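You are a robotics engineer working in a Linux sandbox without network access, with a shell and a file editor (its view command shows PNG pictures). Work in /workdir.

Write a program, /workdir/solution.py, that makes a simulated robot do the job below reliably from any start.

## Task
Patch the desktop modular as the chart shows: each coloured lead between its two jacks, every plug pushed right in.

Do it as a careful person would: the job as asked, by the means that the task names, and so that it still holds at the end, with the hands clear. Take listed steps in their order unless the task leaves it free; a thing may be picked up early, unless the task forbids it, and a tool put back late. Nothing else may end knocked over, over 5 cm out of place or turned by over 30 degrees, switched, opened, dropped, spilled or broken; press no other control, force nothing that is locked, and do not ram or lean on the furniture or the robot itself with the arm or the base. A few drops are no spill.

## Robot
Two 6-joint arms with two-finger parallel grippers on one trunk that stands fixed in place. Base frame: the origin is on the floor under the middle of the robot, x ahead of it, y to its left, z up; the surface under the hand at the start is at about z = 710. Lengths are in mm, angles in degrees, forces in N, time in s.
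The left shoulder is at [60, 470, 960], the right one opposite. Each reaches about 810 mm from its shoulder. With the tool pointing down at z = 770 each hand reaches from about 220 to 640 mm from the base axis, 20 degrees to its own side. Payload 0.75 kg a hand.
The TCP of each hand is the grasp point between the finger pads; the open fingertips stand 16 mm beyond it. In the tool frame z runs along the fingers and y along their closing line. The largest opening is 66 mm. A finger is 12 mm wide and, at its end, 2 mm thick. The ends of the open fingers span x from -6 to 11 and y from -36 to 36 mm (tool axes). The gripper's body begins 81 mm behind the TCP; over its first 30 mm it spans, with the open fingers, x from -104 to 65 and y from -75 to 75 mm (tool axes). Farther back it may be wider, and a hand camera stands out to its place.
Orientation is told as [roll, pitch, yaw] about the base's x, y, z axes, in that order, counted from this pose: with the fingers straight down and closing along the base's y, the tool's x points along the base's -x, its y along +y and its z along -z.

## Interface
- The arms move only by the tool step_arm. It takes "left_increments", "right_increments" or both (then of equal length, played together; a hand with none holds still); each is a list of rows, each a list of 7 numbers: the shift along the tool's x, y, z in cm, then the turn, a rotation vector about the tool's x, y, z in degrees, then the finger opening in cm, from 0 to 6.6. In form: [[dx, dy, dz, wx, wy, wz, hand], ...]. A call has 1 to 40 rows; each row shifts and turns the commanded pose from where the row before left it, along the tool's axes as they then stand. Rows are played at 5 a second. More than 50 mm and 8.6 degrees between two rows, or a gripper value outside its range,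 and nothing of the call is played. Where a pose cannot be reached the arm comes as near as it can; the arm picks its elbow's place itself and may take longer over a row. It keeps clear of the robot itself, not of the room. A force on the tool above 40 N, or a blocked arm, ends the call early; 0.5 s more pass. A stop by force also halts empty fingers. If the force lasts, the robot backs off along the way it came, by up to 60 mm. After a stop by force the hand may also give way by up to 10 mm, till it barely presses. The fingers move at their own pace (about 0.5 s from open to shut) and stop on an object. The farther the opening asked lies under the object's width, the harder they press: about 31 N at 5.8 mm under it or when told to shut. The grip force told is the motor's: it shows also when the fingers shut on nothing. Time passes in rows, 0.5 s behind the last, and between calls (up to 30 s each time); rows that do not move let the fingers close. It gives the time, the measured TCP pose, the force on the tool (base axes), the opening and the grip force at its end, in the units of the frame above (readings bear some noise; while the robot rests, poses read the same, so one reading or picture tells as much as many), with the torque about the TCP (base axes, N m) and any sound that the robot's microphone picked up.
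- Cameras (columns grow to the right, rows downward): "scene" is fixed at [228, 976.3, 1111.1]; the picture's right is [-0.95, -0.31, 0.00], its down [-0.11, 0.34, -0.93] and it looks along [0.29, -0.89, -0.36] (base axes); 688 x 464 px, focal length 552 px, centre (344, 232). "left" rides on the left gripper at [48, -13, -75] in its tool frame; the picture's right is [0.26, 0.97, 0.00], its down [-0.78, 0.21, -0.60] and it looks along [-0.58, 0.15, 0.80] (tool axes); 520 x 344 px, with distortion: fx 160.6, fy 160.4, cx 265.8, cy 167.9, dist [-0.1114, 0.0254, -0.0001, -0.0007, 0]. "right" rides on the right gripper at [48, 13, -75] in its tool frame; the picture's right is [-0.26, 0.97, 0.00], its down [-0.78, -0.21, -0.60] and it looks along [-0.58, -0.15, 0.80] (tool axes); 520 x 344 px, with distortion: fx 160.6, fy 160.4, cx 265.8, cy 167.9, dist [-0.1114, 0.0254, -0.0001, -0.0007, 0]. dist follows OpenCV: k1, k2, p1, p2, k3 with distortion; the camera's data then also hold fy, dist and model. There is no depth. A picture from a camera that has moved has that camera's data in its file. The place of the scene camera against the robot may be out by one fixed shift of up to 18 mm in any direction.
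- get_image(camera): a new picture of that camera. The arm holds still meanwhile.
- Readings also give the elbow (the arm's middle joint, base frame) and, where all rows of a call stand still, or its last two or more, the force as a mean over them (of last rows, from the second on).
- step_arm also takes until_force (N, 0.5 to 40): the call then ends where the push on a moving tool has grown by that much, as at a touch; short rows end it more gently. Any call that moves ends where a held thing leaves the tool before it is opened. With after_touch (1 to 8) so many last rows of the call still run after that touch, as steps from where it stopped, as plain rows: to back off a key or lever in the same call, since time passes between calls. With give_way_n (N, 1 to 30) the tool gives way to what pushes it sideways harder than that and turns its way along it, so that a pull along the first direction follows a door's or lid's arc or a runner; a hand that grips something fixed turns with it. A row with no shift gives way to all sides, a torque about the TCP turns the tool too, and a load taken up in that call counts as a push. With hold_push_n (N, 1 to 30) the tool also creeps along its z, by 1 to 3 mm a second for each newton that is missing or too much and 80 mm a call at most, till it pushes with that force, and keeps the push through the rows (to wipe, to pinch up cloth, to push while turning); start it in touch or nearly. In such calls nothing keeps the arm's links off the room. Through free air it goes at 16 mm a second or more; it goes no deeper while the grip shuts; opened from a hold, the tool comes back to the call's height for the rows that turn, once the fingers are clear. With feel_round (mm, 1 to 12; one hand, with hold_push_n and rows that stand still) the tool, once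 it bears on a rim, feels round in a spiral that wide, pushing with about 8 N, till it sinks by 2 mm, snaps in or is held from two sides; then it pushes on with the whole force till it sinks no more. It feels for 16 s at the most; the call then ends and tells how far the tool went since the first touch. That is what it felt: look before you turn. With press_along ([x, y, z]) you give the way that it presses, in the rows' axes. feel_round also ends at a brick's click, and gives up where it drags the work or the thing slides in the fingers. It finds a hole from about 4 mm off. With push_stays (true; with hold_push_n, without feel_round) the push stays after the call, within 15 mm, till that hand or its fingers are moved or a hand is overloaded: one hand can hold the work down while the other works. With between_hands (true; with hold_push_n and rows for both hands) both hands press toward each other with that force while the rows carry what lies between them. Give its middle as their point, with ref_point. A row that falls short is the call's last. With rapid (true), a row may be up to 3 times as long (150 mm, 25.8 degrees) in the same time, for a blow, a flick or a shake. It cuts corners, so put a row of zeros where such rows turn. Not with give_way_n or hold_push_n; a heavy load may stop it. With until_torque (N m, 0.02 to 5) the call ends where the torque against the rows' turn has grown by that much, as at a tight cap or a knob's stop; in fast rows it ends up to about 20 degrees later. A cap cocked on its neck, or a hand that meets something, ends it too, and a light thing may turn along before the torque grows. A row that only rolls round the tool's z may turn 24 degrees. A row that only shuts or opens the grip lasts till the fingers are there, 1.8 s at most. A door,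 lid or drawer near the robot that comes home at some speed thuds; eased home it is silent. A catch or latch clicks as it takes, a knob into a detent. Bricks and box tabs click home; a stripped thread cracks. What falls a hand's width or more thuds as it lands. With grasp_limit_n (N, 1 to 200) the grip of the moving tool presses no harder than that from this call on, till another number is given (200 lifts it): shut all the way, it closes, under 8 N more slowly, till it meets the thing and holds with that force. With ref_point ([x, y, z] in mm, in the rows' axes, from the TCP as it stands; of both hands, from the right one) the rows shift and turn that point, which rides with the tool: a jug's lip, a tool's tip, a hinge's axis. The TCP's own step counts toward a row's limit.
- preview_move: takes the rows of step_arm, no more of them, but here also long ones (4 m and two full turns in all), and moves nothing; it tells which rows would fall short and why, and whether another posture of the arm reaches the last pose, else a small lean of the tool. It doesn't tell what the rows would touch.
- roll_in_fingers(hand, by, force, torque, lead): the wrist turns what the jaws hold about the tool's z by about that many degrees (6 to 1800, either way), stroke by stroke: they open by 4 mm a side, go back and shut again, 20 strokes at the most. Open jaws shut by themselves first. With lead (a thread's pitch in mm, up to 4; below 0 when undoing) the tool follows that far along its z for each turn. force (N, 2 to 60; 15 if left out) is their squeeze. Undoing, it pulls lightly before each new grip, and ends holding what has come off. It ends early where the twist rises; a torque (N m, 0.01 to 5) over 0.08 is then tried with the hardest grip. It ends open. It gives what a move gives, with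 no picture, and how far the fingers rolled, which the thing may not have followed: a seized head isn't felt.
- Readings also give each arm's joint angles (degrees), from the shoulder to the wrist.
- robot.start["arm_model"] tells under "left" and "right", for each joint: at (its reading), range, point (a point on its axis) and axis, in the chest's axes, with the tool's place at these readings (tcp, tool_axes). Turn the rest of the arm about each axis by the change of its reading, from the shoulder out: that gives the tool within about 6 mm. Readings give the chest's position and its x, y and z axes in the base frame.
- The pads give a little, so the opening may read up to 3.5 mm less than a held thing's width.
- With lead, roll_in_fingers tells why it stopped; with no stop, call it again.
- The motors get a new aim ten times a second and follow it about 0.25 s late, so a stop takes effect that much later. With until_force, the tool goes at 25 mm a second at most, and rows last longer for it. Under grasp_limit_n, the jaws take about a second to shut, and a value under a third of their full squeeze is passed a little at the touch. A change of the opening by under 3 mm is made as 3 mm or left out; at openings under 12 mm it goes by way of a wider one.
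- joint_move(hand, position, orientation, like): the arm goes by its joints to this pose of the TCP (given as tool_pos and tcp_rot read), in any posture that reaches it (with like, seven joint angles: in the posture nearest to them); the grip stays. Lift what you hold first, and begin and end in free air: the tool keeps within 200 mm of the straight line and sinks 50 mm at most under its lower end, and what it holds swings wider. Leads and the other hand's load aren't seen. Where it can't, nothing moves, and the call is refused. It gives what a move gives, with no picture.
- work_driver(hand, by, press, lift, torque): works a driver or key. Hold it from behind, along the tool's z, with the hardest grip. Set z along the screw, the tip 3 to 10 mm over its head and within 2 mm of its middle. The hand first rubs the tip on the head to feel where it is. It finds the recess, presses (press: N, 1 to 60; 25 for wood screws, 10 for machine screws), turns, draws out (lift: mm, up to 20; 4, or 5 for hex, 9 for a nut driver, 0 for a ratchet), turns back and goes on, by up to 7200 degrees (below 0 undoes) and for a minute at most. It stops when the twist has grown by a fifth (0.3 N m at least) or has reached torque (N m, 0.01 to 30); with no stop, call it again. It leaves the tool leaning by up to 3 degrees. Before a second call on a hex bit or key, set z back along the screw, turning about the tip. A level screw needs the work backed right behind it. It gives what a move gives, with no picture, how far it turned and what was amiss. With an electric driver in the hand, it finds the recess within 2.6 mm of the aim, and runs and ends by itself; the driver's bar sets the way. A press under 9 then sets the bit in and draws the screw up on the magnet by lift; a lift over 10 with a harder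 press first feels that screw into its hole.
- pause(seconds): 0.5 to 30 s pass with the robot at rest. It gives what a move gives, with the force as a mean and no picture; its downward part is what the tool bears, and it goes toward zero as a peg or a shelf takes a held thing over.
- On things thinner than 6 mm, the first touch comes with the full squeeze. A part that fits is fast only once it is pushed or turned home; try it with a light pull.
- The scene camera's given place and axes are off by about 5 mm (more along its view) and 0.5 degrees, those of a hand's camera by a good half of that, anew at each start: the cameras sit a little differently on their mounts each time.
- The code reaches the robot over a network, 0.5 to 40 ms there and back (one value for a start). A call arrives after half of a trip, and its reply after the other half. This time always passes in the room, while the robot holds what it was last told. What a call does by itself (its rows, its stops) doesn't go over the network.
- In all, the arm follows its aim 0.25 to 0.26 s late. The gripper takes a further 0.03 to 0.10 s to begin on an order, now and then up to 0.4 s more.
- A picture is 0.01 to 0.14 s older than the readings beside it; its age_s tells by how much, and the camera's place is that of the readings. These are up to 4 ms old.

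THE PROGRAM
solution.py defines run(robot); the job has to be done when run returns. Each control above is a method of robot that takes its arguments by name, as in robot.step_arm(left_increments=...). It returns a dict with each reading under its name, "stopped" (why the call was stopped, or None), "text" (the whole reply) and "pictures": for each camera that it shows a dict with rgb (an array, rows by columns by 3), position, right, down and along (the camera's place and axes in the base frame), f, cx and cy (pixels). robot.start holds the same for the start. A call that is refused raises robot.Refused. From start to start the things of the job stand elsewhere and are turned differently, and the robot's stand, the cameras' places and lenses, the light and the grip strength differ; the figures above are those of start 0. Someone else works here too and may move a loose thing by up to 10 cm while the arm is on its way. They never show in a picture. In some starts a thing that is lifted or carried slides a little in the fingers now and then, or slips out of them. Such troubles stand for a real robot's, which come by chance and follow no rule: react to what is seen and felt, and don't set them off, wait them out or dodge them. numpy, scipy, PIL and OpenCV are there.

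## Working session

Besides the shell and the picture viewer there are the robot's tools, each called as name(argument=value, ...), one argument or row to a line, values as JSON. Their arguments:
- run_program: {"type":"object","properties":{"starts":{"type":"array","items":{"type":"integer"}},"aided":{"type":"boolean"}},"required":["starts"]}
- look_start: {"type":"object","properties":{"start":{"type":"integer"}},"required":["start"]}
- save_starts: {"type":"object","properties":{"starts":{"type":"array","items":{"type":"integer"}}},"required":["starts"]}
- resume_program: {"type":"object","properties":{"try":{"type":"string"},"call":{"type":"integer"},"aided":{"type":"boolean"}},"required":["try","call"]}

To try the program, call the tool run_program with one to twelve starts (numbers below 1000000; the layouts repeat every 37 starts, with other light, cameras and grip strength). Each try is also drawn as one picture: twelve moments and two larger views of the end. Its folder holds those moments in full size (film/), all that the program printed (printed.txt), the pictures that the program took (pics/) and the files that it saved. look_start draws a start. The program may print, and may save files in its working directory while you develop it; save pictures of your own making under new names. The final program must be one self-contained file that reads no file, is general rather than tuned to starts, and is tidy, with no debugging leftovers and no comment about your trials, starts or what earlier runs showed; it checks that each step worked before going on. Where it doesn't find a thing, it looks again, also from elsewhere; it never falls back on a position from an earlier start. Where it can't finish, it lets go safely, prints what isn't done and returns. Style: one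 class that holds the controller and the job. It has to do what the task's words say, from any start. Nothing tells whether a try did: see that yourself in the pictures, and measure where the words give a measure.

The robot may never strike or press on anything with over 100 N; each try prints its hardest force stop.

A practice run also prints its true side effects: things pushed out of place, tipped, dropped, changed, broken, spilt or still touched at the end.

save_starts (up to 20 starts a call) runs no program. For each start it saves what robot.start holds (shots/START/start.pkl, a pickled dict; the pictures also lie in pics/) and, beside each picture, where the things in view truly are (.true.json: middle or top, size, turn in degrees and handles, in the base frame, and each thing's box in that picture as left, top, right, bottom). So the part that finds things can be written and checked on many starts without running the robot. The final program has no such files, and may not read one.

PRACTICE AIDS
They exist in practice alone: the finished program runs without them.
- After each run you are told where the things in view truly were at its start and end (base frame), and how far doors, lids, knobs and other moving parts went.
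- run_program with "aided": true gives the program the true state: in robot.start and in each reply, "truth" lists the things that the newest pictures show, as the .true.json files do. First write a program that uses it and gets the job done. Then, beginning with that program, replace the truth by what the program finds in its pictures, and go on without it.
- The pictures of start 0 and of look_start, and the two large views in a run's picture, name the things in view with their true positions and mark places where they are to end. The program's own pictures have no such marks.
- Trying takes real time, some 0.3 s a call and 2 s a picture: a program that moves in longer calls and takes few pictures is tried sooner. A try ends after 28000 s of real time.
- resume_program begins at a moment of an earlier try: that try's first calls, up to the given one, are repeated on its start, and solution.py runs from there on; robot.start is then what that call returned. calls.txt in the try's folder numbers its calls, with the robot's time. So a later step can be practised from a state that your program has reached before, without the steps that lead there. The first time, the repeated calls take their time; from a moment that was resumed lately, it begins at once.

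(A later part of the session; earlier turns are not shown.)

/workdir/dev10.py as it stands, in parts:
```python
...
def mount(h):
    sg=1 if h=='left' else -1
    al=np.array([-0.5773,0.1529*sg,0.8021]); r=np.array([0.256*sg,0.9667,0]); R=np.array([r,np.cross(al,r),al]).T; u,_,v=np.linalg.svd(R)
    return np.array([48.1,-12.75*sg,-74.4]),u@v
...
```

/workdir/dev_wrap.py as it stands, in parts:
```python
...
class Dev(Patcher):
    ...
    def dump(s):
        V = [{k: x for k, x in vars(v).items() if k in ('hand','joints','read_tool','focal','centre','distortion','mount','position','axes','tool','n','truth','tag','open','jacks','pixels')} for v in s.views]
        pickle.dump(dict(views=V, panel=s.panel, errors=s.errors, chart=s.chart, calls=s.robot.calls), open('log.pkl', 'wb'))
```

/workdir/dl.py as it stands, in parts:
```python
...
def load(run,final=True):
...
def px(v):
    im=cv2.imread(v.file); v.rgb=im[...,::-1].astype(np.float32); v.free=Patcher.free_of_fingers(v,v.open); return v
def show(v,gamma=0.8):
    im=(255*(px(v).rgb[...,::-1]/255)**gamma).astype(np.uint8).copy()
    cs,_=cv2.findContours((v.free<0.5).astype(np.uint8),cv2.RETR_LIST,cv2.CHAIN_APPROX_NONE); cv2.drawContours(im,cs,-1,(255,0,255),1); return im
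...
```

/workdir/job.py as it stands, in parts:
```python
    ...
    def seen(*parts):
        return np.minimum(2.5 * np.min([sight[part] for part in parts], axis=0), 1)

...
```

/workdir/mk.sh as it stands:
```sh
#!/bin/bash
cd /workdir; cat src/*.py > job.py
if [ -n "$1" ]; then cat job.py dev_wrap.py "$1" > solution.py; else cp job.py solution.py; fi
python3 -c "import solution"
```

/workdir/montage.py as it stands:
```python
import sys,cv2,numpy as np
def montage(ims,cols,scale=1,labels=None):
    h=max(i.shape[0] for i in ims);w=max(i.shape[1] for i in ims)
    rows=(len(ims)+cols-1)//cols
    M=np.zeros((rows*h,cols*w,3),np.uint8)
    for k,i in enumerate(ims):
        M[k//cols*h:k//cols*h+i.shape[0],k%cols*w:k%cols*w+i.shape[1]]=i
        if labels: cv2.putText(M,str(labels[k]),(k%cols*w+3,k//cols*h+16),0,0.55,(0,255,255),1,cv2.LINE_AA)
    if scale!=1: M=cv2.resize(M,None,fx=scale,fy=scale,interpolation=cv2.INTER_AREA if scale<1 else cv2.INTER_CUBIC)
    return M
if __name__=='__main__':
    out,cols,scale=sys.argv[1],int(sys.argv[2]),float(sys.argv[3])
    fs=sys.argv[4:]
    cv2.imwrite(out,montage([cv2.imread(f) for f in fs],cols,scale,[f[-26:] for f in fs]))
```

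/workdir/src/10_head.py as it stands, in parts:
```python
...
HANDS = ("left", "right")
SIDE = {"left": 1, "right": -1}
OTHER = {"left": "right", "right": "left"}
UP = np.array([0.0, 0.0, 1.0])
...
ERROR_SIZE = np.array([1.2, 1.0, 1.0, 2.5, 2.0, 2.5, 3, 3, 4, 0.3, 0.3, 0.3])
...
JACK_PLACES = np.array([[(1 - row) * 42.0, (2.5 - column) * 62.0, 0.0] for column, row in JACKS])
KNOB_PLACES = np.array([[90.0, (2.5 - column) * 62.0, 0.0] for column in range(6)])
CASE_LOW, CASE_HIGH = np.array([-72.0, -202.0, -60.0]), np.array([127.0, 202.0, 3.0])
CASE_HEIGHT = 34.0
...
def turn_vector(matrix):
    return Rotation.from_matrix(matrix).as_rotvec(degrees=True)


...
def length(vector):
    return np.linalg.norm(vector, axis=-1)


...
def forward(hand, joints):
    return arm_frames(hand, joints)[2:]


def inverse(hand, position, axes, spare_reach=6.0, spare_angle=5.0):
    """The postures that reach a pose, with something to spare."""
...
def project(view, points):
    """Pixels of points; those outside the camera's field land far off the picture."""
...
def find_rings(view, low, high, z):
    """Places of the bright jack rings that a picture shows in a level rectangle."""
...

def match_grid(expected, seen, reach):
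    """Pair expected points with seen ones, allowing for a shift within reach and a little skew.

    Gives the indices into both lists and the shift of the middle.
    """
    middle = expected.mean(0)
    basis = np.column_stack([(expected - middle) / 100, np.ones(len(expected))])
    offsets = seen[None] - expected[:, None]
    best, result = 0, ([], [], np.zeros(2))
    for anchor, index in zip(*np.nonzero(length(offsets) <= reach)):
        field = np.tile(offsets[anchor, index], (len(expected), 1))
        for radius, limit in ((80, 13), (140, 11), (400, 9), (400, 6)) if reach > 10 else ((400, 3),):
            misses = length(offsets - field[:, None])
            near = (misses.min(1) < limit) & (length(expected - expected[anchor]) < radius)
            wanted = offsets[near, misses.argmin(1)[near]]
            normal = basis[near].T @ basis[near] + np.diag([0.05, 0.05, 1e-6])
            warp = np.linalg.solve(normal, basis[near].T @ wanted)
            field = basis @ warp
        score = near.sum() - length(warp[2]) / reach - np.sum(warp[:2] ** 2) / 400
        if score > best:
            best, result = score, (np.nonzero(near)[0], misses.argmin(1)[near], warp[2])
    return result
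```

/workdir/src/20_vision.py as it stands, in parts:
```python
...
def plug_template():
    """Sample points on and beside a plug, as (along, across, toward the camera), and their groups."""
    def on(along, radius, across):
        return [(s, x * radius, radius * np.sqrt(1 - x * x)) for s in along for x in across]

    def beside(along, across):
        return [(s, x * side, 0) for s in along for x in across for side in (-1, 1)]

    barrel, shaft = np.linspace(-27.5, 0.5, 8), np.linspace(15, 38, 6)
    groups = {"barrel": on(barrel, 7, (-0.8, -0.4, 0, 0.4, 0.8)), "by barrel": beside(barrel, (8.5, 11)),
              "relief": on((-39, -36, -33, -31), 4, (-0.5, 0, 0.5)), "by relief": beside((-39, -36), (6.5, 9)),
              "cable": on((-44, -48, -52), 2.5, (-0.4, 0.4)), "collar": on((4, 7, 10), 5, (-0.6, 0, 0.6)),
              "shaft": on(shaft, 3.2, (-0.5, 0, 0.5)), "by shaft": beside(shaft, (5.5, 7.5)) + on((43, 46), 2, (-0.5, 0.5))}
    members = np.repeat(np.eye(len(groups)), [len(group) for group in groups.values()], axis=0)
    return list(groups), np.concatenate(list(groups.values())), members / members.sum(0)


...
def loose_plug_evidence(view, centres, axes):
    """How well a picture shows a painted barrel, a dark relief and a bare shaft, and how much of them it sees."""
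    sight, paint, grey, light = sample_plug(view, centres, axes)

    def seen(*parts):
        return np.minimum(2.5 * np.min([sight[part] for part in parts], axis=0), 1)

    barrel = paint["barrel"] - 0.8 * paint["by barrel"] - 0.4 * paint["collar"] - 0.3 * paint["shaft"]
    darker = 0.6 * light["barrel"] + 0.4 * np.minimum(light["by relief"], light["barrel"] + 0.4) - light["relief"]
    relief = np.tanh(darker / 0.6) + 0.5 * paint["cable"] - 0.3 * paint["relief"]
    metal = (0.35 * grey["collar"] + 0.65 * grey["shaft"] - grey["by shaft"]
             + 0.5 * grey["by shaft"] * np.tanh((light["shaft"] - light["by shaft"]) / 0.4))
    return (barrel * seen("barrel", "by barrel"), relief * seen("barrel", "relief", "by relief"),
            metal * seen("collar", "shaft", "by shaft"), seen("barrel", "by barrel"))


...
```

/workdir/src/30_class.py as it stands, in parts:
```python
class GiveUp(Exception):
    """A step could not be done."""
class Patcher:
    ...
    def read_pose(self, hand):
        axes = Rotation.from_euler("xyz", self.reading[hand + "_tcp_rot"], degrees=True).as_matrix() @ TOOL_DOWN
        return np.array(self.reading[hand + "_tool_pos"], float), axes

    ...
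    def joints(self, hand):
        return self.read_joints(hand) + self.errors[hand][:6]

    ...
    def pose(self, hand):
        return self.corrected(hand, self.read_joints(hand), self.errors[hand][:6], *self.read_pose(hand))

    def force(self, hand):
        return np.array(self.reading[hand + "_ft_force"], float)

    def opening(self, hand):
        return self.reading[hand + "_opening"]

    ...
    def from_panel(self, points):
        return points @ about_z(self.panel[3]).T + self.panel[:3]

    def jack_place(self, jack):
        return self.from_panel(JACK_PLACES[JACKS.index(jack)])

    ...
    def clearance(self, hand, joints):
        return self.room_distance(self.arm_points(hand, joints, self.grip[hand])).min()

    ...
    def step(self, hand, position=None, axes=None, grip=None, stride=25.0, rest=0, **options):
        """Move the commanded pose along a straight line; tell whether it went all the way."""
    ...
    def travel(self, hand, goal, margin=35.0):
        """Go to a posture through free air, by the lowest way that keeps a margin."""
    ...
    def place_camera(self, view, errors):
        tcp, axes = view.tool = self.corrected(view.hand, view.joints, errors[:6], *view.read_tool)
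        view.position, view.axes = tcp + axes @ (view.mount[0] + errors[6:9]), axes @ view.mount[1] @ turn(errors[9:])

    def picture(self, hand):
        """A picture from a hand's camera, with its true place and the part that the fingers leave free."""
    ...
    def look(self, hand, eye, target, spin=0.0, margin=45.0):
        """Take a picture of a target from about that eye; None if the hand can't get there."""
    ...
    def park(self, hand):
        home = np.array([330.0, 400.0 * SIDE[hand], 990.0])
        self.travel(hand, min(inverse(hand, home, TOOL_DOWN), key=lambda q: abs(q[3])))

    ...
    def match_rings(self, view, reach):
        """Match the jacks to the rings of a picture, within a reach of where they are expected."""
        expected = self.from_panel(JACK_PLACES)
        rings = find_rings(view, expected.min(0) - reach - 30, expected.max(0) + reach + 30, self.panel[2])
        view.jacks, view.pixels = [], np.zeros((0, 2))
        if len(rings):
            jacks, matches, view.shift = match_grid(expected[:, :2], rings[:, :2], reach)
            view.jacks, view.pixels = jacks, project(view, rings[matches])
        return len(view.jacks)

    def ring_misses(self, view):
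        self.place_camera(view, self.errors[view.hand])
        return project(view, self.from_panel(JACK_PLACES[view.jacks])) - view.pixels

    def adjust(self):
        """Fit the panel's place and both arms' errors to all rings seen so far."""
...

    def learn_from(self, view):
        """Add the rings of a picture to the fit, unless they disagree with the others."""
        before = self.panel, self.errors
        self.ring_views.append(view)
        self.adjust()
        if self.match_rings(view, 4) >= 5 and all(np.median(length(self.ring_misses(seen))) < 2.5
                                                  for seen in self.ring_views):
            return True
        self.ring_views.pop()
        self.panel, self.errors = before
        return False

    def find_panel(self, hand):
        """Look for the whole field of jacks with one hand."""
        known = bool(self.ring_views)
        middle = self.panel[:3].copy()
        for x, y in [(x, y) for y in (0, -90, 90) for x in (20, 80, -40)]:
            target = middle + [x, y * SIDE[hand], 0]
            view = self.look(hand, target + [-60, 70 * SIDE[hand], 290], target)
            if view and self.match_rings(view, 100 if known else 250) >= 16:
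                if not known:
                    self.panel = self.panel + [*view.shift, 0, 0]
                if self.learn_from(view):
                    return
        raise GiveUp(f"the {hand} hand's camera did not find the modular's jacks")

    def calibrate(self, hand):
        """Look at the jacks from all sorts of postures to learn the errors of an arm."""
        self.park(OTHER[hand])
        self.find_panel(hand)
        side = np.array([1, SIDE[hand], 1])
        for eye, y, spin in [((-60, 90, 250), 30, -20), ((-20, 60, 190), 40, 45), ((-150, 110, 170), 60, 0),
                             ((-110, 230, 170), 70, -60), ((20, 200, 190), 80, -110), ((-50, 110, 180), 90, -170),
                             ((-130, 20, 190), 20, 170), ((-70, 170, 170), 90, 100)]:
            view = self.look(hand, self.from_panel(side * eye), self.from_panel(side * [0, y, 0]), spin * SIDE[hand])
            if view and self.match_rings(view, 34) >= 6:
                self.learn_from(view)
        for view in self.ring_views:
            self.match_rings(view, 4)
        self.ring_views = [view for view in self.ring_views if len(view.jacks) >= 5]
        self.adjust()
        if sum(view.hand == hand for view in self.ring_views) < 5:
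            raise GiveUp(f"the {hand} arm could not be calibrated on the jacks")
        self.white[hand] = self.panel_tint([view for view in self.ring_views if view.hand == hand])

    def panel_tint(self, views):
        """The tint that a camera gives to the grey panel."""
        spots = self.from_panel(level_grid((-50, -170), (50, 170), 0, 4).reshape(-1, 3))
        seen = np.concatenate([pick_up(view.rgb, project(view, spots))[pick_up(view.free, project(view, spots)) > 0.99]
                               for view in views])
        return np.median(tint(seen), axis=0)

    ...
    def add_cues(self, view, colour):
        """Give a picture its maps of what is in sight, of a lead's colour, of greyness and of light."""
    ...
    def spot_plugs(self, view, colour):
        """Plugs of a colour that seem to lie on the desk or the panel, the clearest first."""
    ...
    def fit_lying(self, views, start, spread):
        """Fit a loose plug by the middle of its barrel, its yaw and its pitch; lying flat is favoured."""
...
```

```bash
cd /workdir && python3 - <<'E'
s=open('src/20_vision.py').read()
s=s.replace('''              "cable": on((-44, -48, -52), 2.5, (-0.4, 0.4)), "collar": on((4, 7, 10), 5, (-0.6, 0, 0.6)),''','''              "cable": on((-44, -48, -52), 2.5, (-0.4, 0.4)), "by cable": beside((-46, -51), (5.5,)),
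              "collar": on((4, 7, 10), 5, (-0.6, 0, 0.6)),''')
s=s.replace('''+ 0.5 * paint["cable"] - 0.3 * paint["relief"]''','''+ 0.6 * paint["cable"] - 0.9 * paint["by cable"] - 0.3 * paint["relief"]''')
open('src/20_vision.py','w').write(s)
E
./mk.sh dev_survey.py; python3 t_det.py 2>&1 | head -12
cat > dev_h1.py <<'E'
def hold_axes(d, n, a):
    s, c = np.sin(np.radians(a)), np.cos(np.radians(a))
    z, x = s*d - c*n, c*d + s*n
    return np.column_stack([x, np.cross(z, x), z])
def servo(b, h, point, target, axes, tol=1.5, rounds=4, **kw):
    for k in range(rounds):
        p, R = b.pose(h); miss = target - (p + R@point)
        if k and length(miss) < tol: break
        cp, cR = b.command[h]; ch = axes@R.T
        if not b.step(h, cp + (target - axes@point - p), ch@cR, rest=1, **kw): print('short', b.reading['stopped'], b.reading['text'][-200:]); return False
    p, R = b.pose(h); print('  servo', k, target - (p + R@point), turn_vector(axes@R.T), b.force(h), b.joints(h))
    return True
def run(robot):
    b = Dev(robot)
    try:
        h = 'left'; b.tag = 'cal'; b.calibrate(h); print(b.panel, b.errors[h], b.robot.n)
        for colour, jack in (('yellow', (1, 0)), ('yellow', (0, 1))):
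            b.tag = 'survey'; v = b.look(h, (560, 300, 1000), (600, 320, 717)); P = b.spot_plugs(v, colour); print([(p.centre, p.values[3], p.score) for p in P])
            plug = P[0]; a = 45
            for k in range(2):
                R = hold_axes(plug.axis, UP, a); nt = UP@R; pad = np.array([-6, 0, 16]) + 6.5*nt
                G = plug.centre - 20*plug.axis
                if k == 0:
                    b.step(h, grip=28)
                    Q = inverse(h, G - R@pad - 35*plug.axis + 50*UP, R); print(Q, [b.clearance(h, q) for q in Q])
                    b.travel(h, max(Q, key=lambda q: -np.abs(q[[3, 5]]).max()))
                    servo(b, h, pad, G - 35*plug.axis + 50*UP, R, 3)
                    b.tag = 'B'; v = b.picture(h); b.add_cues(v, colour); plug = b.fit_lying([v], plug.values, (4, 4, 0, 4, 0)); print(plug.centre, plug.values, plug.score, [t['centre'] for t in v.truth if t['name'] == colour+' patch plug'])
            servo(b, h, pad, G + 18*UP, R)
            servo(b, h, pad, G + 6*UP, R, rounds=1)
            for i in range(3): b.step(h, b.command[h][0] - 4*UP, rest=1); p, Rn = b.pose(h); print('down', p + Rn@pad - G, b.force(h))
            b.step(h, grip=0, rest=3); print('open', b.opening(h))
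            p, Rn = b.pose(h); tip = (plug.centre + 40*plug.axis - p)@Rn; tip[1] = 0; dt = plug.axis@Rn; print('in hand', tip, dt*100)
            b.tag = 'held'; b.picture(h)
            b.step(h, b.command[h][0] + 100*UP); b.picture(h)
            J = b.jack_place(jack); R = hold_axes(-UP, np.array([-1., 0, 0]), a)
            Q = inverse(h, J + 80*UP - R@tip, R); print(Q)
            b.travel(h, min(Q, key=lambda q: np.abs(q[[3, 5]]).max())); b.picture(h)
            for z in (40, 20, 8):
                servo(b, h, tip, J + z*UP, R); b.picture(h)
            b.step(h, b.command[h][0] - 20*UP, stride=5, rest=1); b.sounds = []
            for i in range(30):
                F = b.force(h); b.step(h, b.command[h][0] + [F[0]*.15, F[1]*.15, -2], rest=1); p, Rn = b.pose(h); print(i, p + Rn@tip - J, b.force(h), b.sounds)
                if b.sounds or b.reading['stopped']: break
            b.picture(h)
            b.command[h] = b.read_pose(h); b.step(h, rest=1)
            b.step(h, grip=30, rest=2); b.step(h, b.command[h][0] - 40*R[:, 2]); b.picture(h); b.step(h, b.command[h][0] + 80*UP, grip=66)
    except Exception: print(traceback.format_exc())
    b.dump()
E
./mk.sh dev_h1.py
```

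```text
yellow 94 score [0.89 0.96 1.15 1.31] err sd [3.86 4.08 2.45] parts [0.38 0.78 0.41] [0.5  1.13 0.7 ] max yaw 12.4266019832977
orange 85 score [1.04 1.11 1.25 1.41] err sd [4.84 3.84 1.18] parts [0.41 1.11 0.27] [0.58 1.38 0.63] max yaw 3.9592904344672206
red 15 score [1.12 1.14 1.32 1.4 ] err sd [2.04 1.42 1.2 ] parts [0.64 0.91 0.27] [0.73 1.14 0.48] max yaw 3.602835160455925
purple 75 score [1.26 1.35 1.5  1.62] err sd [2.63 4.58 0.97] parts [0.72 1.07 0.21] [0.81 1.37 0.53] max yaw 3.2266909055800284
blue 106 score [1.14 1.3  1.45 1.62] err sd [5.52 4.12 1.45] parts [0.67 0.93 0.34] [0.79 1.38 0.61] max yaw 6.269797604363703
green 76 score [1.05 1.17 1.35 1.5 ] err sd [2.33 4.28 1.09] parts [0.6  0.87 0.25] [0.75 1.27 0.57] max yaw 5.171409076372356
bad 23
  (1, 'yellow', 1.08, array([555., 272., 716.]), 188, array([0.47, 1.32, 0.16, 1.  ]), '/068_left.png')
  (34, 'purple', 1.02, array([ 549., -117.,  750.]), 121, array([0.53, 0.6 , 0.52, 1.  ]), '144_right.png')
  (0, 'orange', 1.01, array([614., 327., 716.]), 219, array([0.45, 0.74, 0.52, 1.  ]), '/047_left.png')
  (23, 'orange', 1.01, array([556., 340., 716.]), 154, array([0.34, 0.97, 0.56, 1.  ]), '/079_left.png')
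  (0, 'orange', 1.0, array([615., 327., 716.]), 218, array([0.31, 1.1 , 0.5 , 1.  ]), '/073_left.png')
```

run_program(
  starts=[0],
  aided=true,
)

```text
start 0: the program ran to its end; ended at 47 s after 43 calls; force stops 0; side effects: none; picture: runs/013_start0/film.png
truly, at the start (base frame, mm): blue patch lead middle [465.0, 554.0, 713.0]; blue patch plug middle [608.0, 513.0, 717.0], turned -114.0 degrees; blue patch plug middle [591.0, 476.0, 717.0], turned -114.0 degrees; orange patch lead middle [545.0, 336.0, 713.0]; orange patch plug middle [674.0, 366.0, 717.0], turned -63.0 degrees; orange patch plug middle [692.0, 330.0, 717.0], turned -63.0 degrees; yellow patch lead middle [448.0, 278.0, 713.0]; yellow patch plug middle [580.0, 308.0, 717.0], turned -66.0 degrees; yellow patch plug middle [597.0, 272.0, 717.0], turned -65.0 degrees; purple patch lead middle [427.0, -234.0, 713.0]; purple patch plug middle [567.0, -187.0, 717.0], turned -79.0 degrees; purple patch plug middle [575.0, -226.0, 717.0], turned -79.0 degrees; green patch lead middle [550.0, -201.0, 715.0]; green patch plug middle [690.0, -226.0, 717.0], turned -101.0 degrees; red patch lead middle [461.0, -348.0, 713.0]; red patch plug middle [604.0, -385.0, 717.0], turned -112.0 degrees
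truly, at the end (base frame, mm): blue patch lead middle [465.0, 554.0, 713.0]; blue patch plug middle [608.0, 513.0, 717.0], turned -114.0 degrees; blue patch plug middle [591.0, 476.0, 717.0], turned -114.0 degrees; orange patch lead middle [545.0, 336.0, 713.0]; orange patch plug middle [674.0, 366.0, 717.0], turned -63.0 degrees; orange patch plug middle [692.0, 330.0, 717.0], turned -63.0 degrees; yellow patch lead middle [448.0, 278.0, 713.0]; yellow patch plug middle [580.0, 308.0, 717.0], turned -66.0 degrees; yellow patch plug middle [597.0, 272.0, 717.0], turned -65.0 degrees; purple patch lead middle [427.0, -234.0, 713.0]; purple patch plug middle [567.0, -187.0, 717.0], turned -79.0 degrees; purple patch plug middle [575.0, -226.0, 717.0], turned -79.0 degrees; green patch lead middle [550.0, -201.0, 715.0]; green patch plug middle [690.0, -226.0, 717.0], turned -101.0 degrees; red patch lead middle [461.0, -348.0, 713.0]; red patch plug middle [604.0, -385.0, 717.0], turned -112.0 degrees
Traceback (most recent call last):
  File "solution.py", line 809, in run
    h = 'left'; b.tag = 'cal'; b.calibrate(h); print(b.panel, b.errors[h], b.robot.n)
                               ~~~~~~~~~~~^^^
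  File "solution.py", line 648, in calibrate
    raise GiveUp(f"the {hand} arm could not be calibrated on the jacks")
<run_path>.GiveUp: the left arm could not be calibrated on the jacks
```

```bash
cd /workdir && cat runs/013_start0/calls.txt | cut -c1-150 | head -50; python3 - <<'E'
from dl import *
b,V=load('runs/013_start0')
print(b.panel,b.errors)
for v in V: print(v.file[-13:],v.position,len(getattr(v,'jacks',[])))
ims=[]
for v in V[:6]:
    im=show(v)
    for p in project(v,b.from_panel(JACK_PLACES)): cv2.circle(im,tuple(p.astype(int)),2,(0,0,255),-1)
    ims.append(im)
while len(ims)<6: ims.append(ims[0]*0)
cv2.imwrite('v/a.png',cv2.resize(np.vstack([np.hstack(ims[:3]),np.hstack(ims[3:])]),None,fx=.8,fy=.8,interpolation=cv2.INTER_AREA))
E
```

```text
1 1.2 s joint_move
2 2.4 s joint_move
3 3.4 s joint_move
4 4.5 s pause
5 5.6 s pause
6 5.6 s get_image
7 7.1 s joint_move
8 8.2 s pause
9 9.3 s pause
10 10.4 s pause
11 10.4 s get_image
12 11.9 s joint_move
13 13.0 s pause
14 14.1 s pause
15 14.1 s get_image
16 16.2 s joint_move
17 17.3 s pause
18 17.3 s get_image
19 18.9 s joint_move
20 20.0 s pause
21 21.1 s pause
22 21.1 s get_image
23 22.8 s joint_move
24 24.2 s joint_move
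25 25.3 s pause
26 26.4 s pause
27 26.4 s get_image
28 28.6 s joint_move
29 30.4 s joint_move
30 32.3 s joint_move
31 34.1 s joint_move
32 36.0 s joint_move
33 37.1 s pause
34 37.1 s get_image
35 38.6 s joint_move
36 39.7 s pause
37 40.8 s pause
38 40.8 s get_image
39 42.8 s joint_move
40 44.5 s joint_move
41 45.6 s pause
42 46.7 s pause
43 46.7 s get_image
[417.06  73.96 747.57   2.76] {'left': array([-1.63,  0.41, -0.44, -2.38, -0.41,  5.43, -3.91,  0.96, -2.7 ,  0.06,  0.02,  0.01]), 'right': array([ 0., -0.,  0., -0., -0.,  0., -0.,  0.,  0.,  0.,  0., -0.])}
/007_left.png [ 388.1    80.9  1026.52] 0
/012_left.png [363.66 159.04 983.81] 10
/017_left.png [377.68 158.33 924.84] 0
/021_left.png [250.12 153.2  904.71] 3
/025_left.png [255.88 268.56 915.76] 1
/031_left.png [392.46 272.23 936.39] 5
/040_left.png [357.15 147.43 912.73] 1
/045_left.png [297.22  42.46 937.4 ] 0
/051_left.png [292.82 220.69 908.72] 3
```

View /workdir/v/a.png

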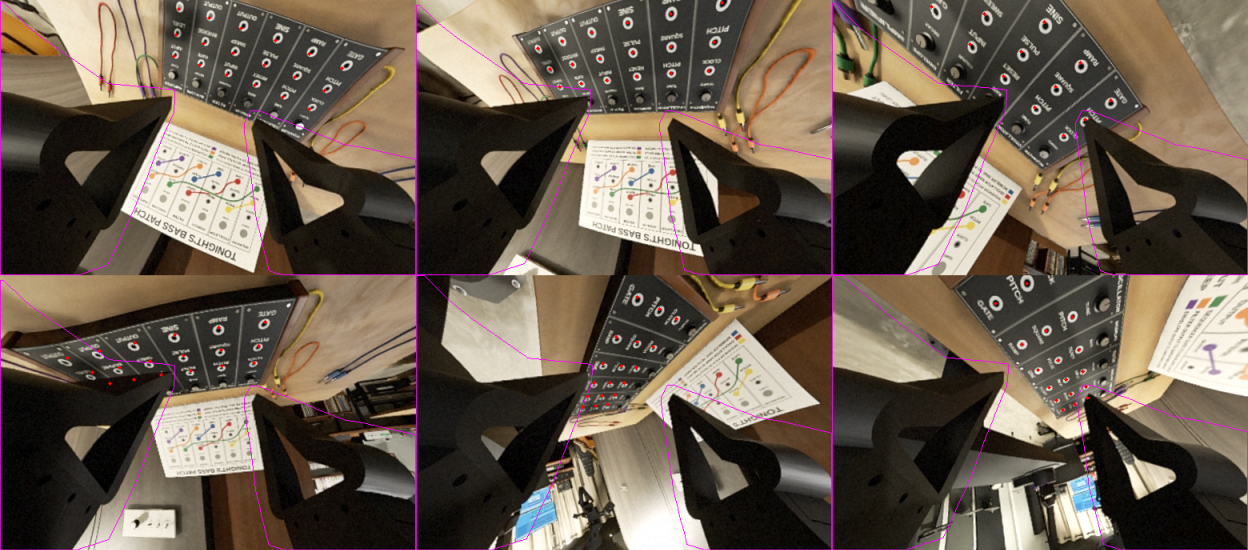

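```bash
cd /workdir && cat > t_rep.py <<'E'
from dl import *
b,V=load(sys.argv[1]); b.panel=np.array([410.,0,744,0]); b.errors={h:np.zeros(12) for h in HANDS}; b.ring_views=[]
for k,v in enumerate([v for v in V if v.tag=='cal']):
    px(v); b.place_camera(v,b.errors[v.hand]); m=b.match_rings(v,34 if k else 250)
    if not k: b.panel=b.panel+[*v.shift,0,0]
    ok=b.learn_from(v) if m>=6 else None
    print(k,m,ok,len(v.jacks),np.array([np.median(length(b.ring_misses(s))) for s in b.ring_views]),b.panel,b.errors[v.hand][:9], v.mount[0])
E
python3 t_rep.py runs/013_start0; python3 - <<'E'
from dl import *
b,V=load('runs/013_start0')
for n,name,r in b.calls[:14]: print(n,name,r['left_tool_pos'],r['left_joint angles'])
for v in V: print(v.mount[0], turn_vector(V[0].mount[1].T@v.mount[1]), forward('left',v.joints)[0]-v.read_tool[0])
E
```

```text
0 17 True 17 [0.1] [390.22  59.36 744.23  -4.1 ] [ 0.53  0.13  0.1  -0.9  -0.41  0.03  0.37 -0.11  0.35] [ 48.88 -12.77 -74.3 ]
1 15 True 15 [0.09 0.12] [399.26  63.71 744.87  -2.54] [ 0.    0.07 -0.11 -1.55 -0.4   1.17 -1.33  0.64  1.26] [ 49.03 -12.74 -74.66]
2 9 True 9 [0.08 0.12 0.12] [399.33  63.19 744.84  -2.27] [ 0.    0.16 -0.14 -1.6  -0.45  1.45 -1.39  0.08  0.66] [ 49.   -12.27 -74.37]
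3 10 True 10 [0.06 0.1  0.11 0.09] [399.96  63.25 745.13  -2.22] [ 0.    0.12 -0.17 -1.71 -0.45  1.56 -1.57  0.16  0.85] [ 49.06 -12.97 -74.53]
4 13 True 13 [0.09 0.1  0.1  0.11 0.1 ] [399.48  64.24 746.21  -2.03] [ 0.   -0.17  0.15 -1.77 -0.52  1.77 -1.44  0.1   0.52] [ 48.46 -13.71 -74.79]
5 13 True 13 [0.1  0.1  0.09 0.11 0.1  0.08] [399.62  63.92 745.58  -2.01] [ 0.   -0.12  0.12 -1.78 -0.54  1.79 -1.22 -0.08  0.93] [ 47.99 -13.77 -74.86]
6 14 True 14 [0.14 0.11 0.13 0.13 0.14 0.12 0.09] [399.44  63.88 744.34  -2.02] [ 0.    0.06  0.06 -1.77 -0.56  1.78 -0.92 -0.03  1.03] [ 47.38 -12.88 -74.4 ]
7 14 True 14 [0.16 0.1  0.16 0.12 0.11 0.1  0.11 0.18] [399.47  63.91 744.59  -2.05] [-0.   -0.    0.08 -1.78 -0.56  1.77 -0.96 -0.02  1.25] [ 47.46 -12.73 -75.12]
8 8 True 8 [0.16 0.09 0.18 0.1  0.14 0.1  0.11 0.17 0.14] [399.58  63.79 744.5   -2.06] [ 0.    0.01  0.06 -1.78 -0.56  1.76 -0.98 -0.03  1.34] [ 47.81 -11.89 -75.04]
1 joint_move [441.9, 251.0, 960.1] [29.9, 18.2, 0.0, 84.7, -0.1, 77.8, 29.7]
2 joint_move [441.8, 251.0, 960.0] [29.9, 18.2, 0.0, 84.7, -0.1, 77.8, 29.7]
3 joint_move [417.8, 58.7, 955.3] [45.4, 28.9, 0.0, 70.4, 10.9, 66.0, 38.7]
4 pause [421.0, 59.9, 955.4] [45.0, 29.0, 0.0, 70.3, 11.0, 65.9, 38.8]
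5 pause [421.1, 59.8, 955.5] [45.0, 29.0, 0.0, 70.3, 11.0, 65.9, 38.8]
7 joint_move [405.5, 122.3, 919.1] [42.7, 19.8, 0.0, 92.0, 7.8, 52.9, 10.9]
8 pause [405.0, 122.1, 919.1] [42.7, 19.8, 0.0, 92.1, 8.0, 52.8, 10.1]
9 pause [404.7, 122.1, 919.6] [42.7, 19.7, 0.0, 92.1, 8.0, 52.8, 10.1]
10 pause [404.7, 122.2, 919.7] [42.6, 19.7, 0.0, 92.1, 8.0, 52.8, 10.1]
12 joint_move [400.9, 161.0, 847.6] [38.1, 24.0, 0.0, 100.1, 13.2, 46.6, 55.3]
13 pause [400.8, 161.3, 846.8] [38.1, 24.0, 0.0, 100.3, 13.2, 46.5, 55.5]
14 pause [400.7, 161.4, 846.5] [38.1, 24.0, 0.0, 100.3, 13.2, 46.5, 55.5]
16 joint_move [317.4, 147.0, 864.8] [65.4, 15.2, 0.0, 116.9, -45.9, 44.0, 73.3]
17 pause [317.5, 147.0, 865.0] [65.4, 15.2, 0.0, 116.9, -45.9, 44.0, 73.2]
[ 48.88 -12.77 -74.3 ] [0. 0. 0.] [-0.23  0.13 -0.24]
[ 49.03 -12.74 -74.66] [-0.02  0.03  0.02] [0.52 0.28 0.16]
[ 49.   -12.27 -74.37] [-0.05 -0.03 -0.02] [-0.43 -0.24  0.32]
[ 49.06 -12.97 -74.53] [-0.01  0.04  0.06] [-0.17  0.25 -0.17]
[ 48.46 -13.71 -74.79] [-0.03  0.05  0.03] [-0.09 -0.    0.1 ]
[ 47.99 -13.77 -74.86] [-0.01  0.09  0.04] [-0.01 -0.09  0.42]
[ 47.38 -12.88 -74.4 ] [ 0.   -0.02 -0.05] [0.03 0.43 0.05]
[ 47.46 -12.73 -75.12] [ 0.04 -0.03  0.02] [0.14 0.24 0.01]
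[ 47.81 -11.89 -75.04] [0.03 0.03 0.01] [-0.63  0.01 -0.04]
```

```bash
cd /workdir && python3 - <<'E'
s=open('src/30_class.py').read()
s=s.replace('''        """Match the jacks to the rings of a picture, within a reach of where they are expected."""
''','''        """Match the jacks to the rings of a picture, within a reach of where they are expected."""
        self.place_camera(view, self.errors[view.hand])
''')
s=s.replace('''            if view and self.match_rings(view, 34) >= 6:
                self.learn_from(view)
''','''            if view:
                any(self.match_rings(view, reach) >= 6 and self.learn_from(view) for reach in (14, 34))
''')
open('src/30_class.py','w').write(s)
s=open('t_rep.py').read()
s=s.replace("px(v); b.place_camera(v,b.errors[v.hand]);","b.place_camera(v,b.errors[v.hand]); px(v);")
open('t_rep.py','w').write(s)
E
./mk.sh dev_h1.py; python3 t_rep.py runs/013_start0 | tail -2; wc -l job.py solution.py; grep -c '' src/*; file job.py
```

```text
7 9 False 0 [1.1  1.04 1.32 1.54 2.17] [420.4   71.03 751.06  16.5 ] [  0.     1.13  -0.36  -1.01  -4.55  16.69  -6.9    6.8  -13.77] [ 47.46 -12.73 -75.12]
8 9 False 3 [1.1  1.04 1.32 1.54 2.17] [420.4   71.03 751.06  16.5 ] [  0.     1.13  -0.36  -1.01  -4.55  16.69  -6.9    6.8  -13.77] [ 47.81 -11.89 -75.04]
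  770 job.py
  843 solution.py
 1613 total
src/10_head.py:248
src/20_vision.py:102
src/30_class.py:420bash: file: command not found
```

```bash
cd /workdir && python3 t_rep.py runs/013_start0 | head -7; python3 - <<'E'
from dl import *
b,V=load('runs/013_start0'); v=V[0]; b.panel=np.array([410.,0,744,0]); b.errors={h:np.zeros(12) for h in HANDS}; b.place_camera(v,b.errors['left']); px(v)
ex=b.from_panel(JACK_PLACES); r=find_rings(v,ex.min(0)-280,ex.max(0)+280,744); print(len(r)); print(b.match_rings(v,250), v.jacks, v.shift)
im=cv2.resize(show(v),None,fx=2,fy=2)
for p in project(v,r): cv2.circle(im,tuple((2*p+.5).astype(int)),2,(0,0,255),-1)
for p in v.pixels: cv2.circle(im,tuple((2*p+.5).astype(int)),8,(0,255,0),1)
cv2.imwrite('v/a.png',im[:400,300:1040])
E
```

```text
0 18 True 15 [0.81] [409.79  68.61 743.58   0.86] [-1.56  0.63  0.18  2.62  2.86  3.17 -1.07 -0.29 -0.33] [ 48.88 -12.77 -74.3 ]
1 17 True 17 [0.52 0.23] [415.03  78.03 744.45  17.04] [ 1.33 -0.26 -0.77 -5.06 -2.14 22.2   8.61 20.39  2.53] [ 49.03 -12.74 -74.66]
2 9 True 9 [0.49 0.71 0.75] [418.93  80.78 740.99  21.13] [ 0.   -0.27  0.96 -4.39 -3.19 25.39  3.1  17.58 -0.91] [ 49.   -12.27 -74.37]
3 9 False 3 [0.49 0.71 0.75] [418.93  80.78 740.99  21.13] [ 0.   -0.27  0.96 -4.39 -3.19 25.39  3.1  17.58 -0.91] [ 49.06 -12.97 -74.53]
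4 8 False 1 [0.49 0.71 0.75] [418.93  80.78 740.99  21.13] [ 0.   -0.27  0.96 -4.39 -3.19 25.39  3.1  17.58 -0.91] [ 48.46 -13.71 -74.79]
5 11 True 8 [0.97 0.88 1.21 0.83] [429.95  66.76 744.25  17.13] [-0.37 -0.93  0.04 -2.   -4.01 17.11 -8.06  2.28  9.92] [ 47.99 -13.77 -74.86]
6 8 True 6 [1.1  1.04 1.32 1.54 2.17] [420.4   71.03 751.06  16.5 ] [  0.     1.13  -0.36  -1.01  -4.55  16.69  -6.9    6.8  -13.77] [ 47.38 -12.88 -74.4 ]
23
18 [ 0  1  2  3  4  5  6  7  8  9 10 11 12 13 14 15 16 17] [23.36 55.82]
```

View /workdir/v/a.png

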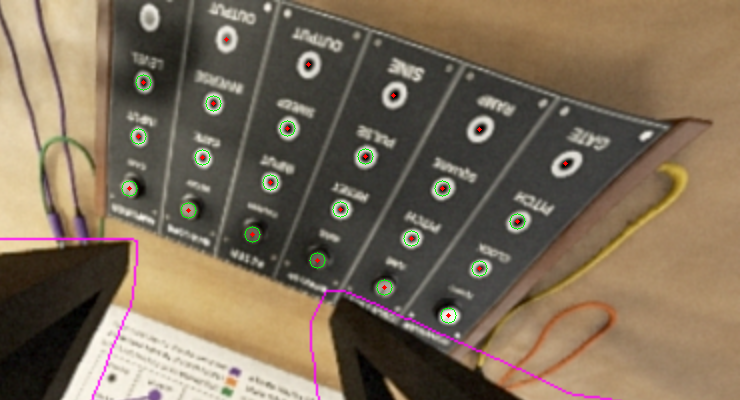

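```bash
cd /workdir && python3 - <<'E'
s=open('src/10_head.py').read()
a=s.index("def match_grid")
s=s[:a]+'''def match_grid(expected, bare, seen, reach):
    """Pair expected points with seen ones, allowing for a shift within reach and a little skew.

    Nothing should be seen at the bare points. Gives the indices into both lists and the shift of the middle.
    """
    points = np.concatenate([expected, bare])
    wanted = np.arange(len(points)) < len(expected)
    basis = np.column_stack([(points - expected.mean(0)) / 100, np.ones(len(points))])
    offsets = seen[None] - points[:, None]
    best, result = 0, ([], [], np.zeros(2))
    for anchor, index in zip(*np.nonzero(length(offsets[wanted]) <= reach)):
        field = np.tile(offsets[anchor, index], (len(points), 1))
        for radius, limit in ((80, 13), (140, 11), (400, 9), (400, 5)) if reach > 10 else ((400, 3),):
            misses = length(offsets - field[:, None])
            near = wanted & (misses.min(1) < limit) & (length(points - points[anchor]) < radius)
            normal = basis[near].T @ basis[near] + np.diag([0.05, 0.05, 1e-6])
            warp = np.linalg.solve(normal, basis[near].T @ offsets[near, misses.argmin(1)[near]])
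            field = basis @ warp
        left = length(offsets - field[:, None]).min(1)
        score = (np.sum(1 - np.minimum(left[near] / 5, 1) ** 2) - np.sum(left[~wanted] < 10)
                 - length(warp[2]) / reach - np.sum(warp[:2] ** 2) / 400)
        if score > best:
            best, result = score, (np.nonzero(near)[0], misses.argmin(1)[near], warp[2])
    return result
'''
s=s.replace("CASE_LOW, CASE_HIGH =","BEFORE_JACKS = KNOB_PLACES * [0, 1, 1] - [84, 0, 0]\nCASE_LOW, CASE_HIGH =")
open('src/10_head.py','w').write(s)
s=open('src/30_class.py').read()
s=s.replace('''            jacks, matches, view.shift = match_grid(expected[:, :2], rings[:, :2], reach)''','''            bare = self.from_panel(BEFORE_JACKS)
            jacks, matches, view.shift = match_grid(expected[:, :2], bare[:, :2], rings[:, :2], reach)''')
s=s.replace("rings = find_rings(view, expected.min(0) - reach - 30, expected.max(0) + reach + 30, self.panel[2])","rings = find_rings(view, expected.min(0) - reach - 60, expected.max(0) + reach + 30, self.panel[2])")
a=s.index("    def learn_from"); b=s.index("    def panel_tint")
s=s[:a]+'''    def learn_from(self, view):
        """Add the rings of a picture to the fit, unless they disagree with the others."""
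        before = self.panel, self.errors
        self.ring_views.append(view)
        self.adjust()
        if (self.match_rings(view, 4) >= 5 and np.all(np.abs(self.errors[view.hand]) < 5 * ERROR_SIZE)
                and all(np.median(length(self.ring_misses(seen))) < 1.0 for seen in self.ring_views)):
            return True
        self.ring_views.pop()
        self.panel, self.errors = before
        return False

    def find_panel(self, hand, offsets):
        """Look for the whole field of jacks with one hand."""
        known = bool(self.ring_views)
        middle = self.panel[:3].copy()
        for x, y in offsets:
            target = middle + [x, y * SIDE[hand], 0]
            view = self.look(hand, target + [-60, 70 * SIDE[hand], 290], target)
            if view and self.match_rings(view, 100 if known else 250) >= 16:
                if not known:
                    self.panel = self.panel + [*view.shift, 0, 0]
                if self.learn_from(view):
                    return True
        return False

    def calibrate(self, hand):
        """Look at the jacks from all sorts of postures to learn the errors of an arm."""
        self.park(OTHER[hand])
        side = np.array([1, SIDE[hand], 1])
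        offsets = itertools.cycle([(x, y) for y in (0, -90, 90) for x in (20, 80, -40)])
        before = self.panel, self.errors, self.ring_views
        for _ in range(3):
            self.panel, self.errors, self.ring_views = *before[:2], list(before[2])
            if not self.find_panel(hand, itertools.islice(offsets, 9)):
                continue
            for eye, y, spin in [((-60, 90, 250), 30, -20), ((-20, 60, 190), 40, 45), ((-150, 110, 170), 60, 0),
                                 ((-110, 230, 170), 70, -60), ((20, 200, 190), 80, -110), ((-50, 110, 180), 90, -170),
                                 ((-130, 20, 190), 20, 170), ((-70, 170, 170), 90, 100)]:
                view = self.look(hand, self.from_panel(side * eye), self.from_panel(side * [0, y, 0]), spin * SIDE[hand])
                for reach in (14, 34) if view else ():
                    if self.match_rings(view, reach) >= 6 and self.learn_from(view):
                        break
            views = [view for view in self.ring_views if view.hand == hand and self.match_rings(view, 4) >= 5]
            if len(views) >= 6:
                self.ring_views = before[2] + views
                self.adjust()
                self.white[hand] = self.panel_tint(views)
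                return
        raise GiveUp(f"the {hand} arm could not be calibrated on the modular's jacks")

'''+s[b:]
open('src/30_class.py','w').write(s)
s=open('t_rep.py').read()
s=s.replace("m=b.match_rings(v,34 if k else 250)","m=b.match_rings(v,14 if k else 250); m=m if m>=6 else b.match_rings(v,34)")
open('t_rep.py','w').write(s)
E
./mk.sh dev_h1.py; python3 t_rep.py runs/013_start0 | tail -2
```

```text
7 15 True 15 [0.15 0.1  0.14 0.14 0.12 0.11 0.11 0.19] [399.51  63.89 744.62  -2.03] [ 0.   -0.01  0.08 -1.79 -0.56  1.78 -0.97  0.02  1.24] [ 47.46 -12.73 -75.12]
8 8 True 8 [0.15 0.09 0.16 0.13 0.14 0.11 0.12 0.18 0.14] [399.61  63.78 744.52  -2.05] [ 0.    0.01  0.06 -1.79 -0.57  1.77 -0.99  0.01  1.34] [ 47.81 -11.89 -75.04]
```

run_program(
  starts=[0],
  aided=true,
)

```text
start 0: the program ran to its end; ended at 203 s after 214 calls; force stops 2, the hardest at 45 N; side effects: none; picture: runs/014_start0/film.png
truly, at the start (base frame, mm): blue patch lead middle [465.0, 554.0, 713.0]; blue patch plug middle [608.0, 513.0, 717.0], turned -114.0 degrees; blue patch plug middle [591.0, 476.0, 717.0], turned -114.0 degrees; orange patch lead middle [545.0, 336.0, 713.0]; orange patch plug middle [674.0, 366.0, 717.0], turned -63.0 degrees; orange patch plug middle [692.0, 330.0, 717.0], turned -63.0 degrees; yellow patch lead middle [448.0, 278.0, 713.0]; yellow patch plug middle [580.0, 308.0, 717.0], turned -66.0 degrees; yellow patch plug middle [597.0, 272.0, 717.0], turned -65.0 degrees; purple patch lead middle [427.0, -234.0, 713.0]; purple patch plug middle [567.0, -187.0, 717.0], turned -79.0 degrees; purple patch plug middle [575.0, -226.0, 717.0], turned -79.0 degrees; green patch lead middle [550.0, -201.0, 715.0];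 green patch plug middle [690.0, -226.0, 717.0], turned -101.0 degrees; red patch lead middle [461.0, -348.0, 713.0]; red patch plug middle [604.0, -385.0, 717.0], turned -112.0 degrees
truly, at the end (base frame, mm): blue patch lead middle [465.0, 554.0, 713.0]; blue patch plug middle [608.0, 513.0, 717.0], turned -114.0 degrees; blue patch plug middle [591.0, 476.0, 717.0], turned -114.0 degrees; orange patch lead middle [545.0, 336.0, 713.0]; orange patch plug middle [674.0, 366.0, 717.0], turned -63.0 degrees; orange patch plug middle [692.0, 330.0, 717.0], turned -63.0 degrees; yellow patch lead middle [448.0, 278.0, 713.0]; yellow patch plug middle [580.0, 308.0, 717.0], turned -66.0 degrees; yellow patch plug middle [597.0, 272.0, 717.0], turned -65.0 degrees; purple patch lead middle [427.0, -234.0, 713.0]; purple patch plug middle [567.0, -187.0, 717.0], turned -79.0 degrees; purple patch plug middle [575.0, -226.0, 717.0], turned -79.0 degrees; green patch lead middle [550.0, -201.0, 715.0]; green patch plug middle [690.0, -226.0, 717.0], turned -101.0 degrees; red patch lead middle [461.0, -348.0, 713.0]; red patch plug middle [604.0, -385.0, 717.0], turned -112.0 degrees
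] [-0.2 -0.2  0.3] [ 4.5 -3.6 -6.7] [ 37.9  42.6  95.4 -69.7  41.8 -63.2]
[598.9 278.7 717.4] [586.6 273.1 717.4  24.4   0. ] 1.5794273391056275 [[580.0, 308.0, 717.0], [597.0, 272.0, 717.0]]
  servo 3 [-1.8  3.9 -5.9] [-0.3  0.2  0.9] [-12.9   6.6  26.6] [ 34.3  48.9  88.8 -72.2  39.3 -64.5]
short stopped in row 2 (left hand): the force on the tool passed its limit at 45 N (the readings are from after the stop); the commanded pose is now the measured one 0]]
stops so far: 2, the hardest at 45 N
stopped in row 2 (left hand): the force on the tool passed its limit at 45 N (the readings are from after the stop); the commanded pose is now the measured one
down [ 3.4 -6.5 25.3] [-4.7  1.1  5.7]
down [ 4.2 -7.7 25.6] [-9.8  4.5 13. ]
down [ 5.9 -9.9 26.7] [-11.5   6.3  20.9]
open 0.0
in hand [19.6  0.  71.6] [69.  -5.6 72.1]
[array([ 56.3,   7.5, 129.5, -71.7,  38.3, 113.8]), array([ 56.3,   7.5, 129.5, 108.3, -38.3, -66.2])]
  servo 2 [0.7 0.4 1. ] [ 0.2 -0.   0.1] [ 0.2 -0.6  3.9] [ 56.3  14.3 131.1  97.7 -36.3 -52.8]
  servo 1 [ 0.5  1.3 -0.1] [0.3 0.  0.2] [ 0.1 -1.5  3.8] [ 56.3  17.8 131.4  92.4 -35.9 -46.3]
  servo 1 [0.2 1.1 0.5] [-0.   0.1  0.6] [ 0.2 -1.5  3.6] [ 56.3  20.1 131.5  88.8 -35.8 -42.5]
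0 [ -1.7  -0.8 -15.3] [-1.4  1.1  4.7] []
1 [ -1.6  -1.1 -16.9] [-0.6 -0.7  3.9] []
2 [ -2.3  -0.2 -20.1] [-1.3  1.9  4.8] []
3 [ -2.2  -0.7 -21.8] [-1.6  1.8  4.2] []
4 [ -2.   -0.9 -23. ] [ 0.  -0.9  4.7] []
5 [ -2.2  -0.7 -25.4] [-0.3  0.9  4.6] []
6 [ -2.8  -0.2 -27.6] [-0.2  0.5  4.6] []
7 [ -2.7   0.  -29.7] [-1.   0.4  4. ] []
8 [ -2.9   0.  -32. ] [-0.1  1.3  4.3] []
9 [ -3.1   0.3 -34. ] [-1.6  1.4  4.5] []
10 [ -3.2   0.9 -35.7] [0.6 1.  4.5] []
11 [ -3.8   1.9 -39.6] [-2.4  2.8  4.6] []
12 [ -4.3   1.8 -41.8] [-2.2  2.4  5.7] []
13 [ -4.    1.8 -42.7] [-0.4  1.2  5. ] []
14 [ -3.9   1.5 -44.5] [-1.   1.2  5. ] []
15 [ -4.1   1.5 -46.4] [-0.4  0.4  4.4] []
16 [ -4.2   2.  -47.2] [-2.6  3.4  8.5] []
17 [ -3.4   1.5 -47. ] [-5.2  3.6 12.8] []
18 [ -2.3   0.8 -47. ] [-4.8  3.2 15.6] []
19 [ -1.2  -1.1 -46.5] [-1.5  2.3 13.8] []
20 [  0.4  -2.4 -46.6] [-1.6  0.9 16.4] []
21 [  1.4  -2.8 -46.5] [-1.5  2.7 18.3] []
22 [  2.2  -3.6 -46.1] [-2.2  2.5 21.8] []
23 [  3.   -4.6 -46. ] [-1.2  1.6 23. ] []
24 [  4.2  -5.7 -45.8] [-2.2  3.9 26.6] []
25 [  5.1  -6.2 -45.7] [-2.7  3.8 27.8] []
26 [  6.2  -6.9 -45.5] [-2.3  4.2 31.5] []
27 [  7.4  -8.5 -45.4] [-1.   2.5 31.6] []
28 [  8.3  -9.5 -45.4] [-1.9  3.  34.3] []
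29 [  9.1 -10.3 -45.3] [-2.5  5.1 38.5] []
```

```bash
cd /workdir && sed -i "s/(('yellow', (1, 0)), ('yellow', (0, 1)))/(('blue', (1, 0)), ('blue', (0, 1)))/; s/(560, 300, 1000), (600, 320, 717)/(520, 450, 1000), (570, 470, 717)/; s/print(i, p + Rn@tip - J, b.force(h), b.sounds)/i%2 or print(i, p + Rn@tip - J, b.force(h), b.sounds)/; s/if b.sounds or b.reading/if b.force(h)[2] > 35 or b.sounds or b.reading/" dev_h1.py && ./mk.sh dev_h1.py
```

```text
(no output)
```

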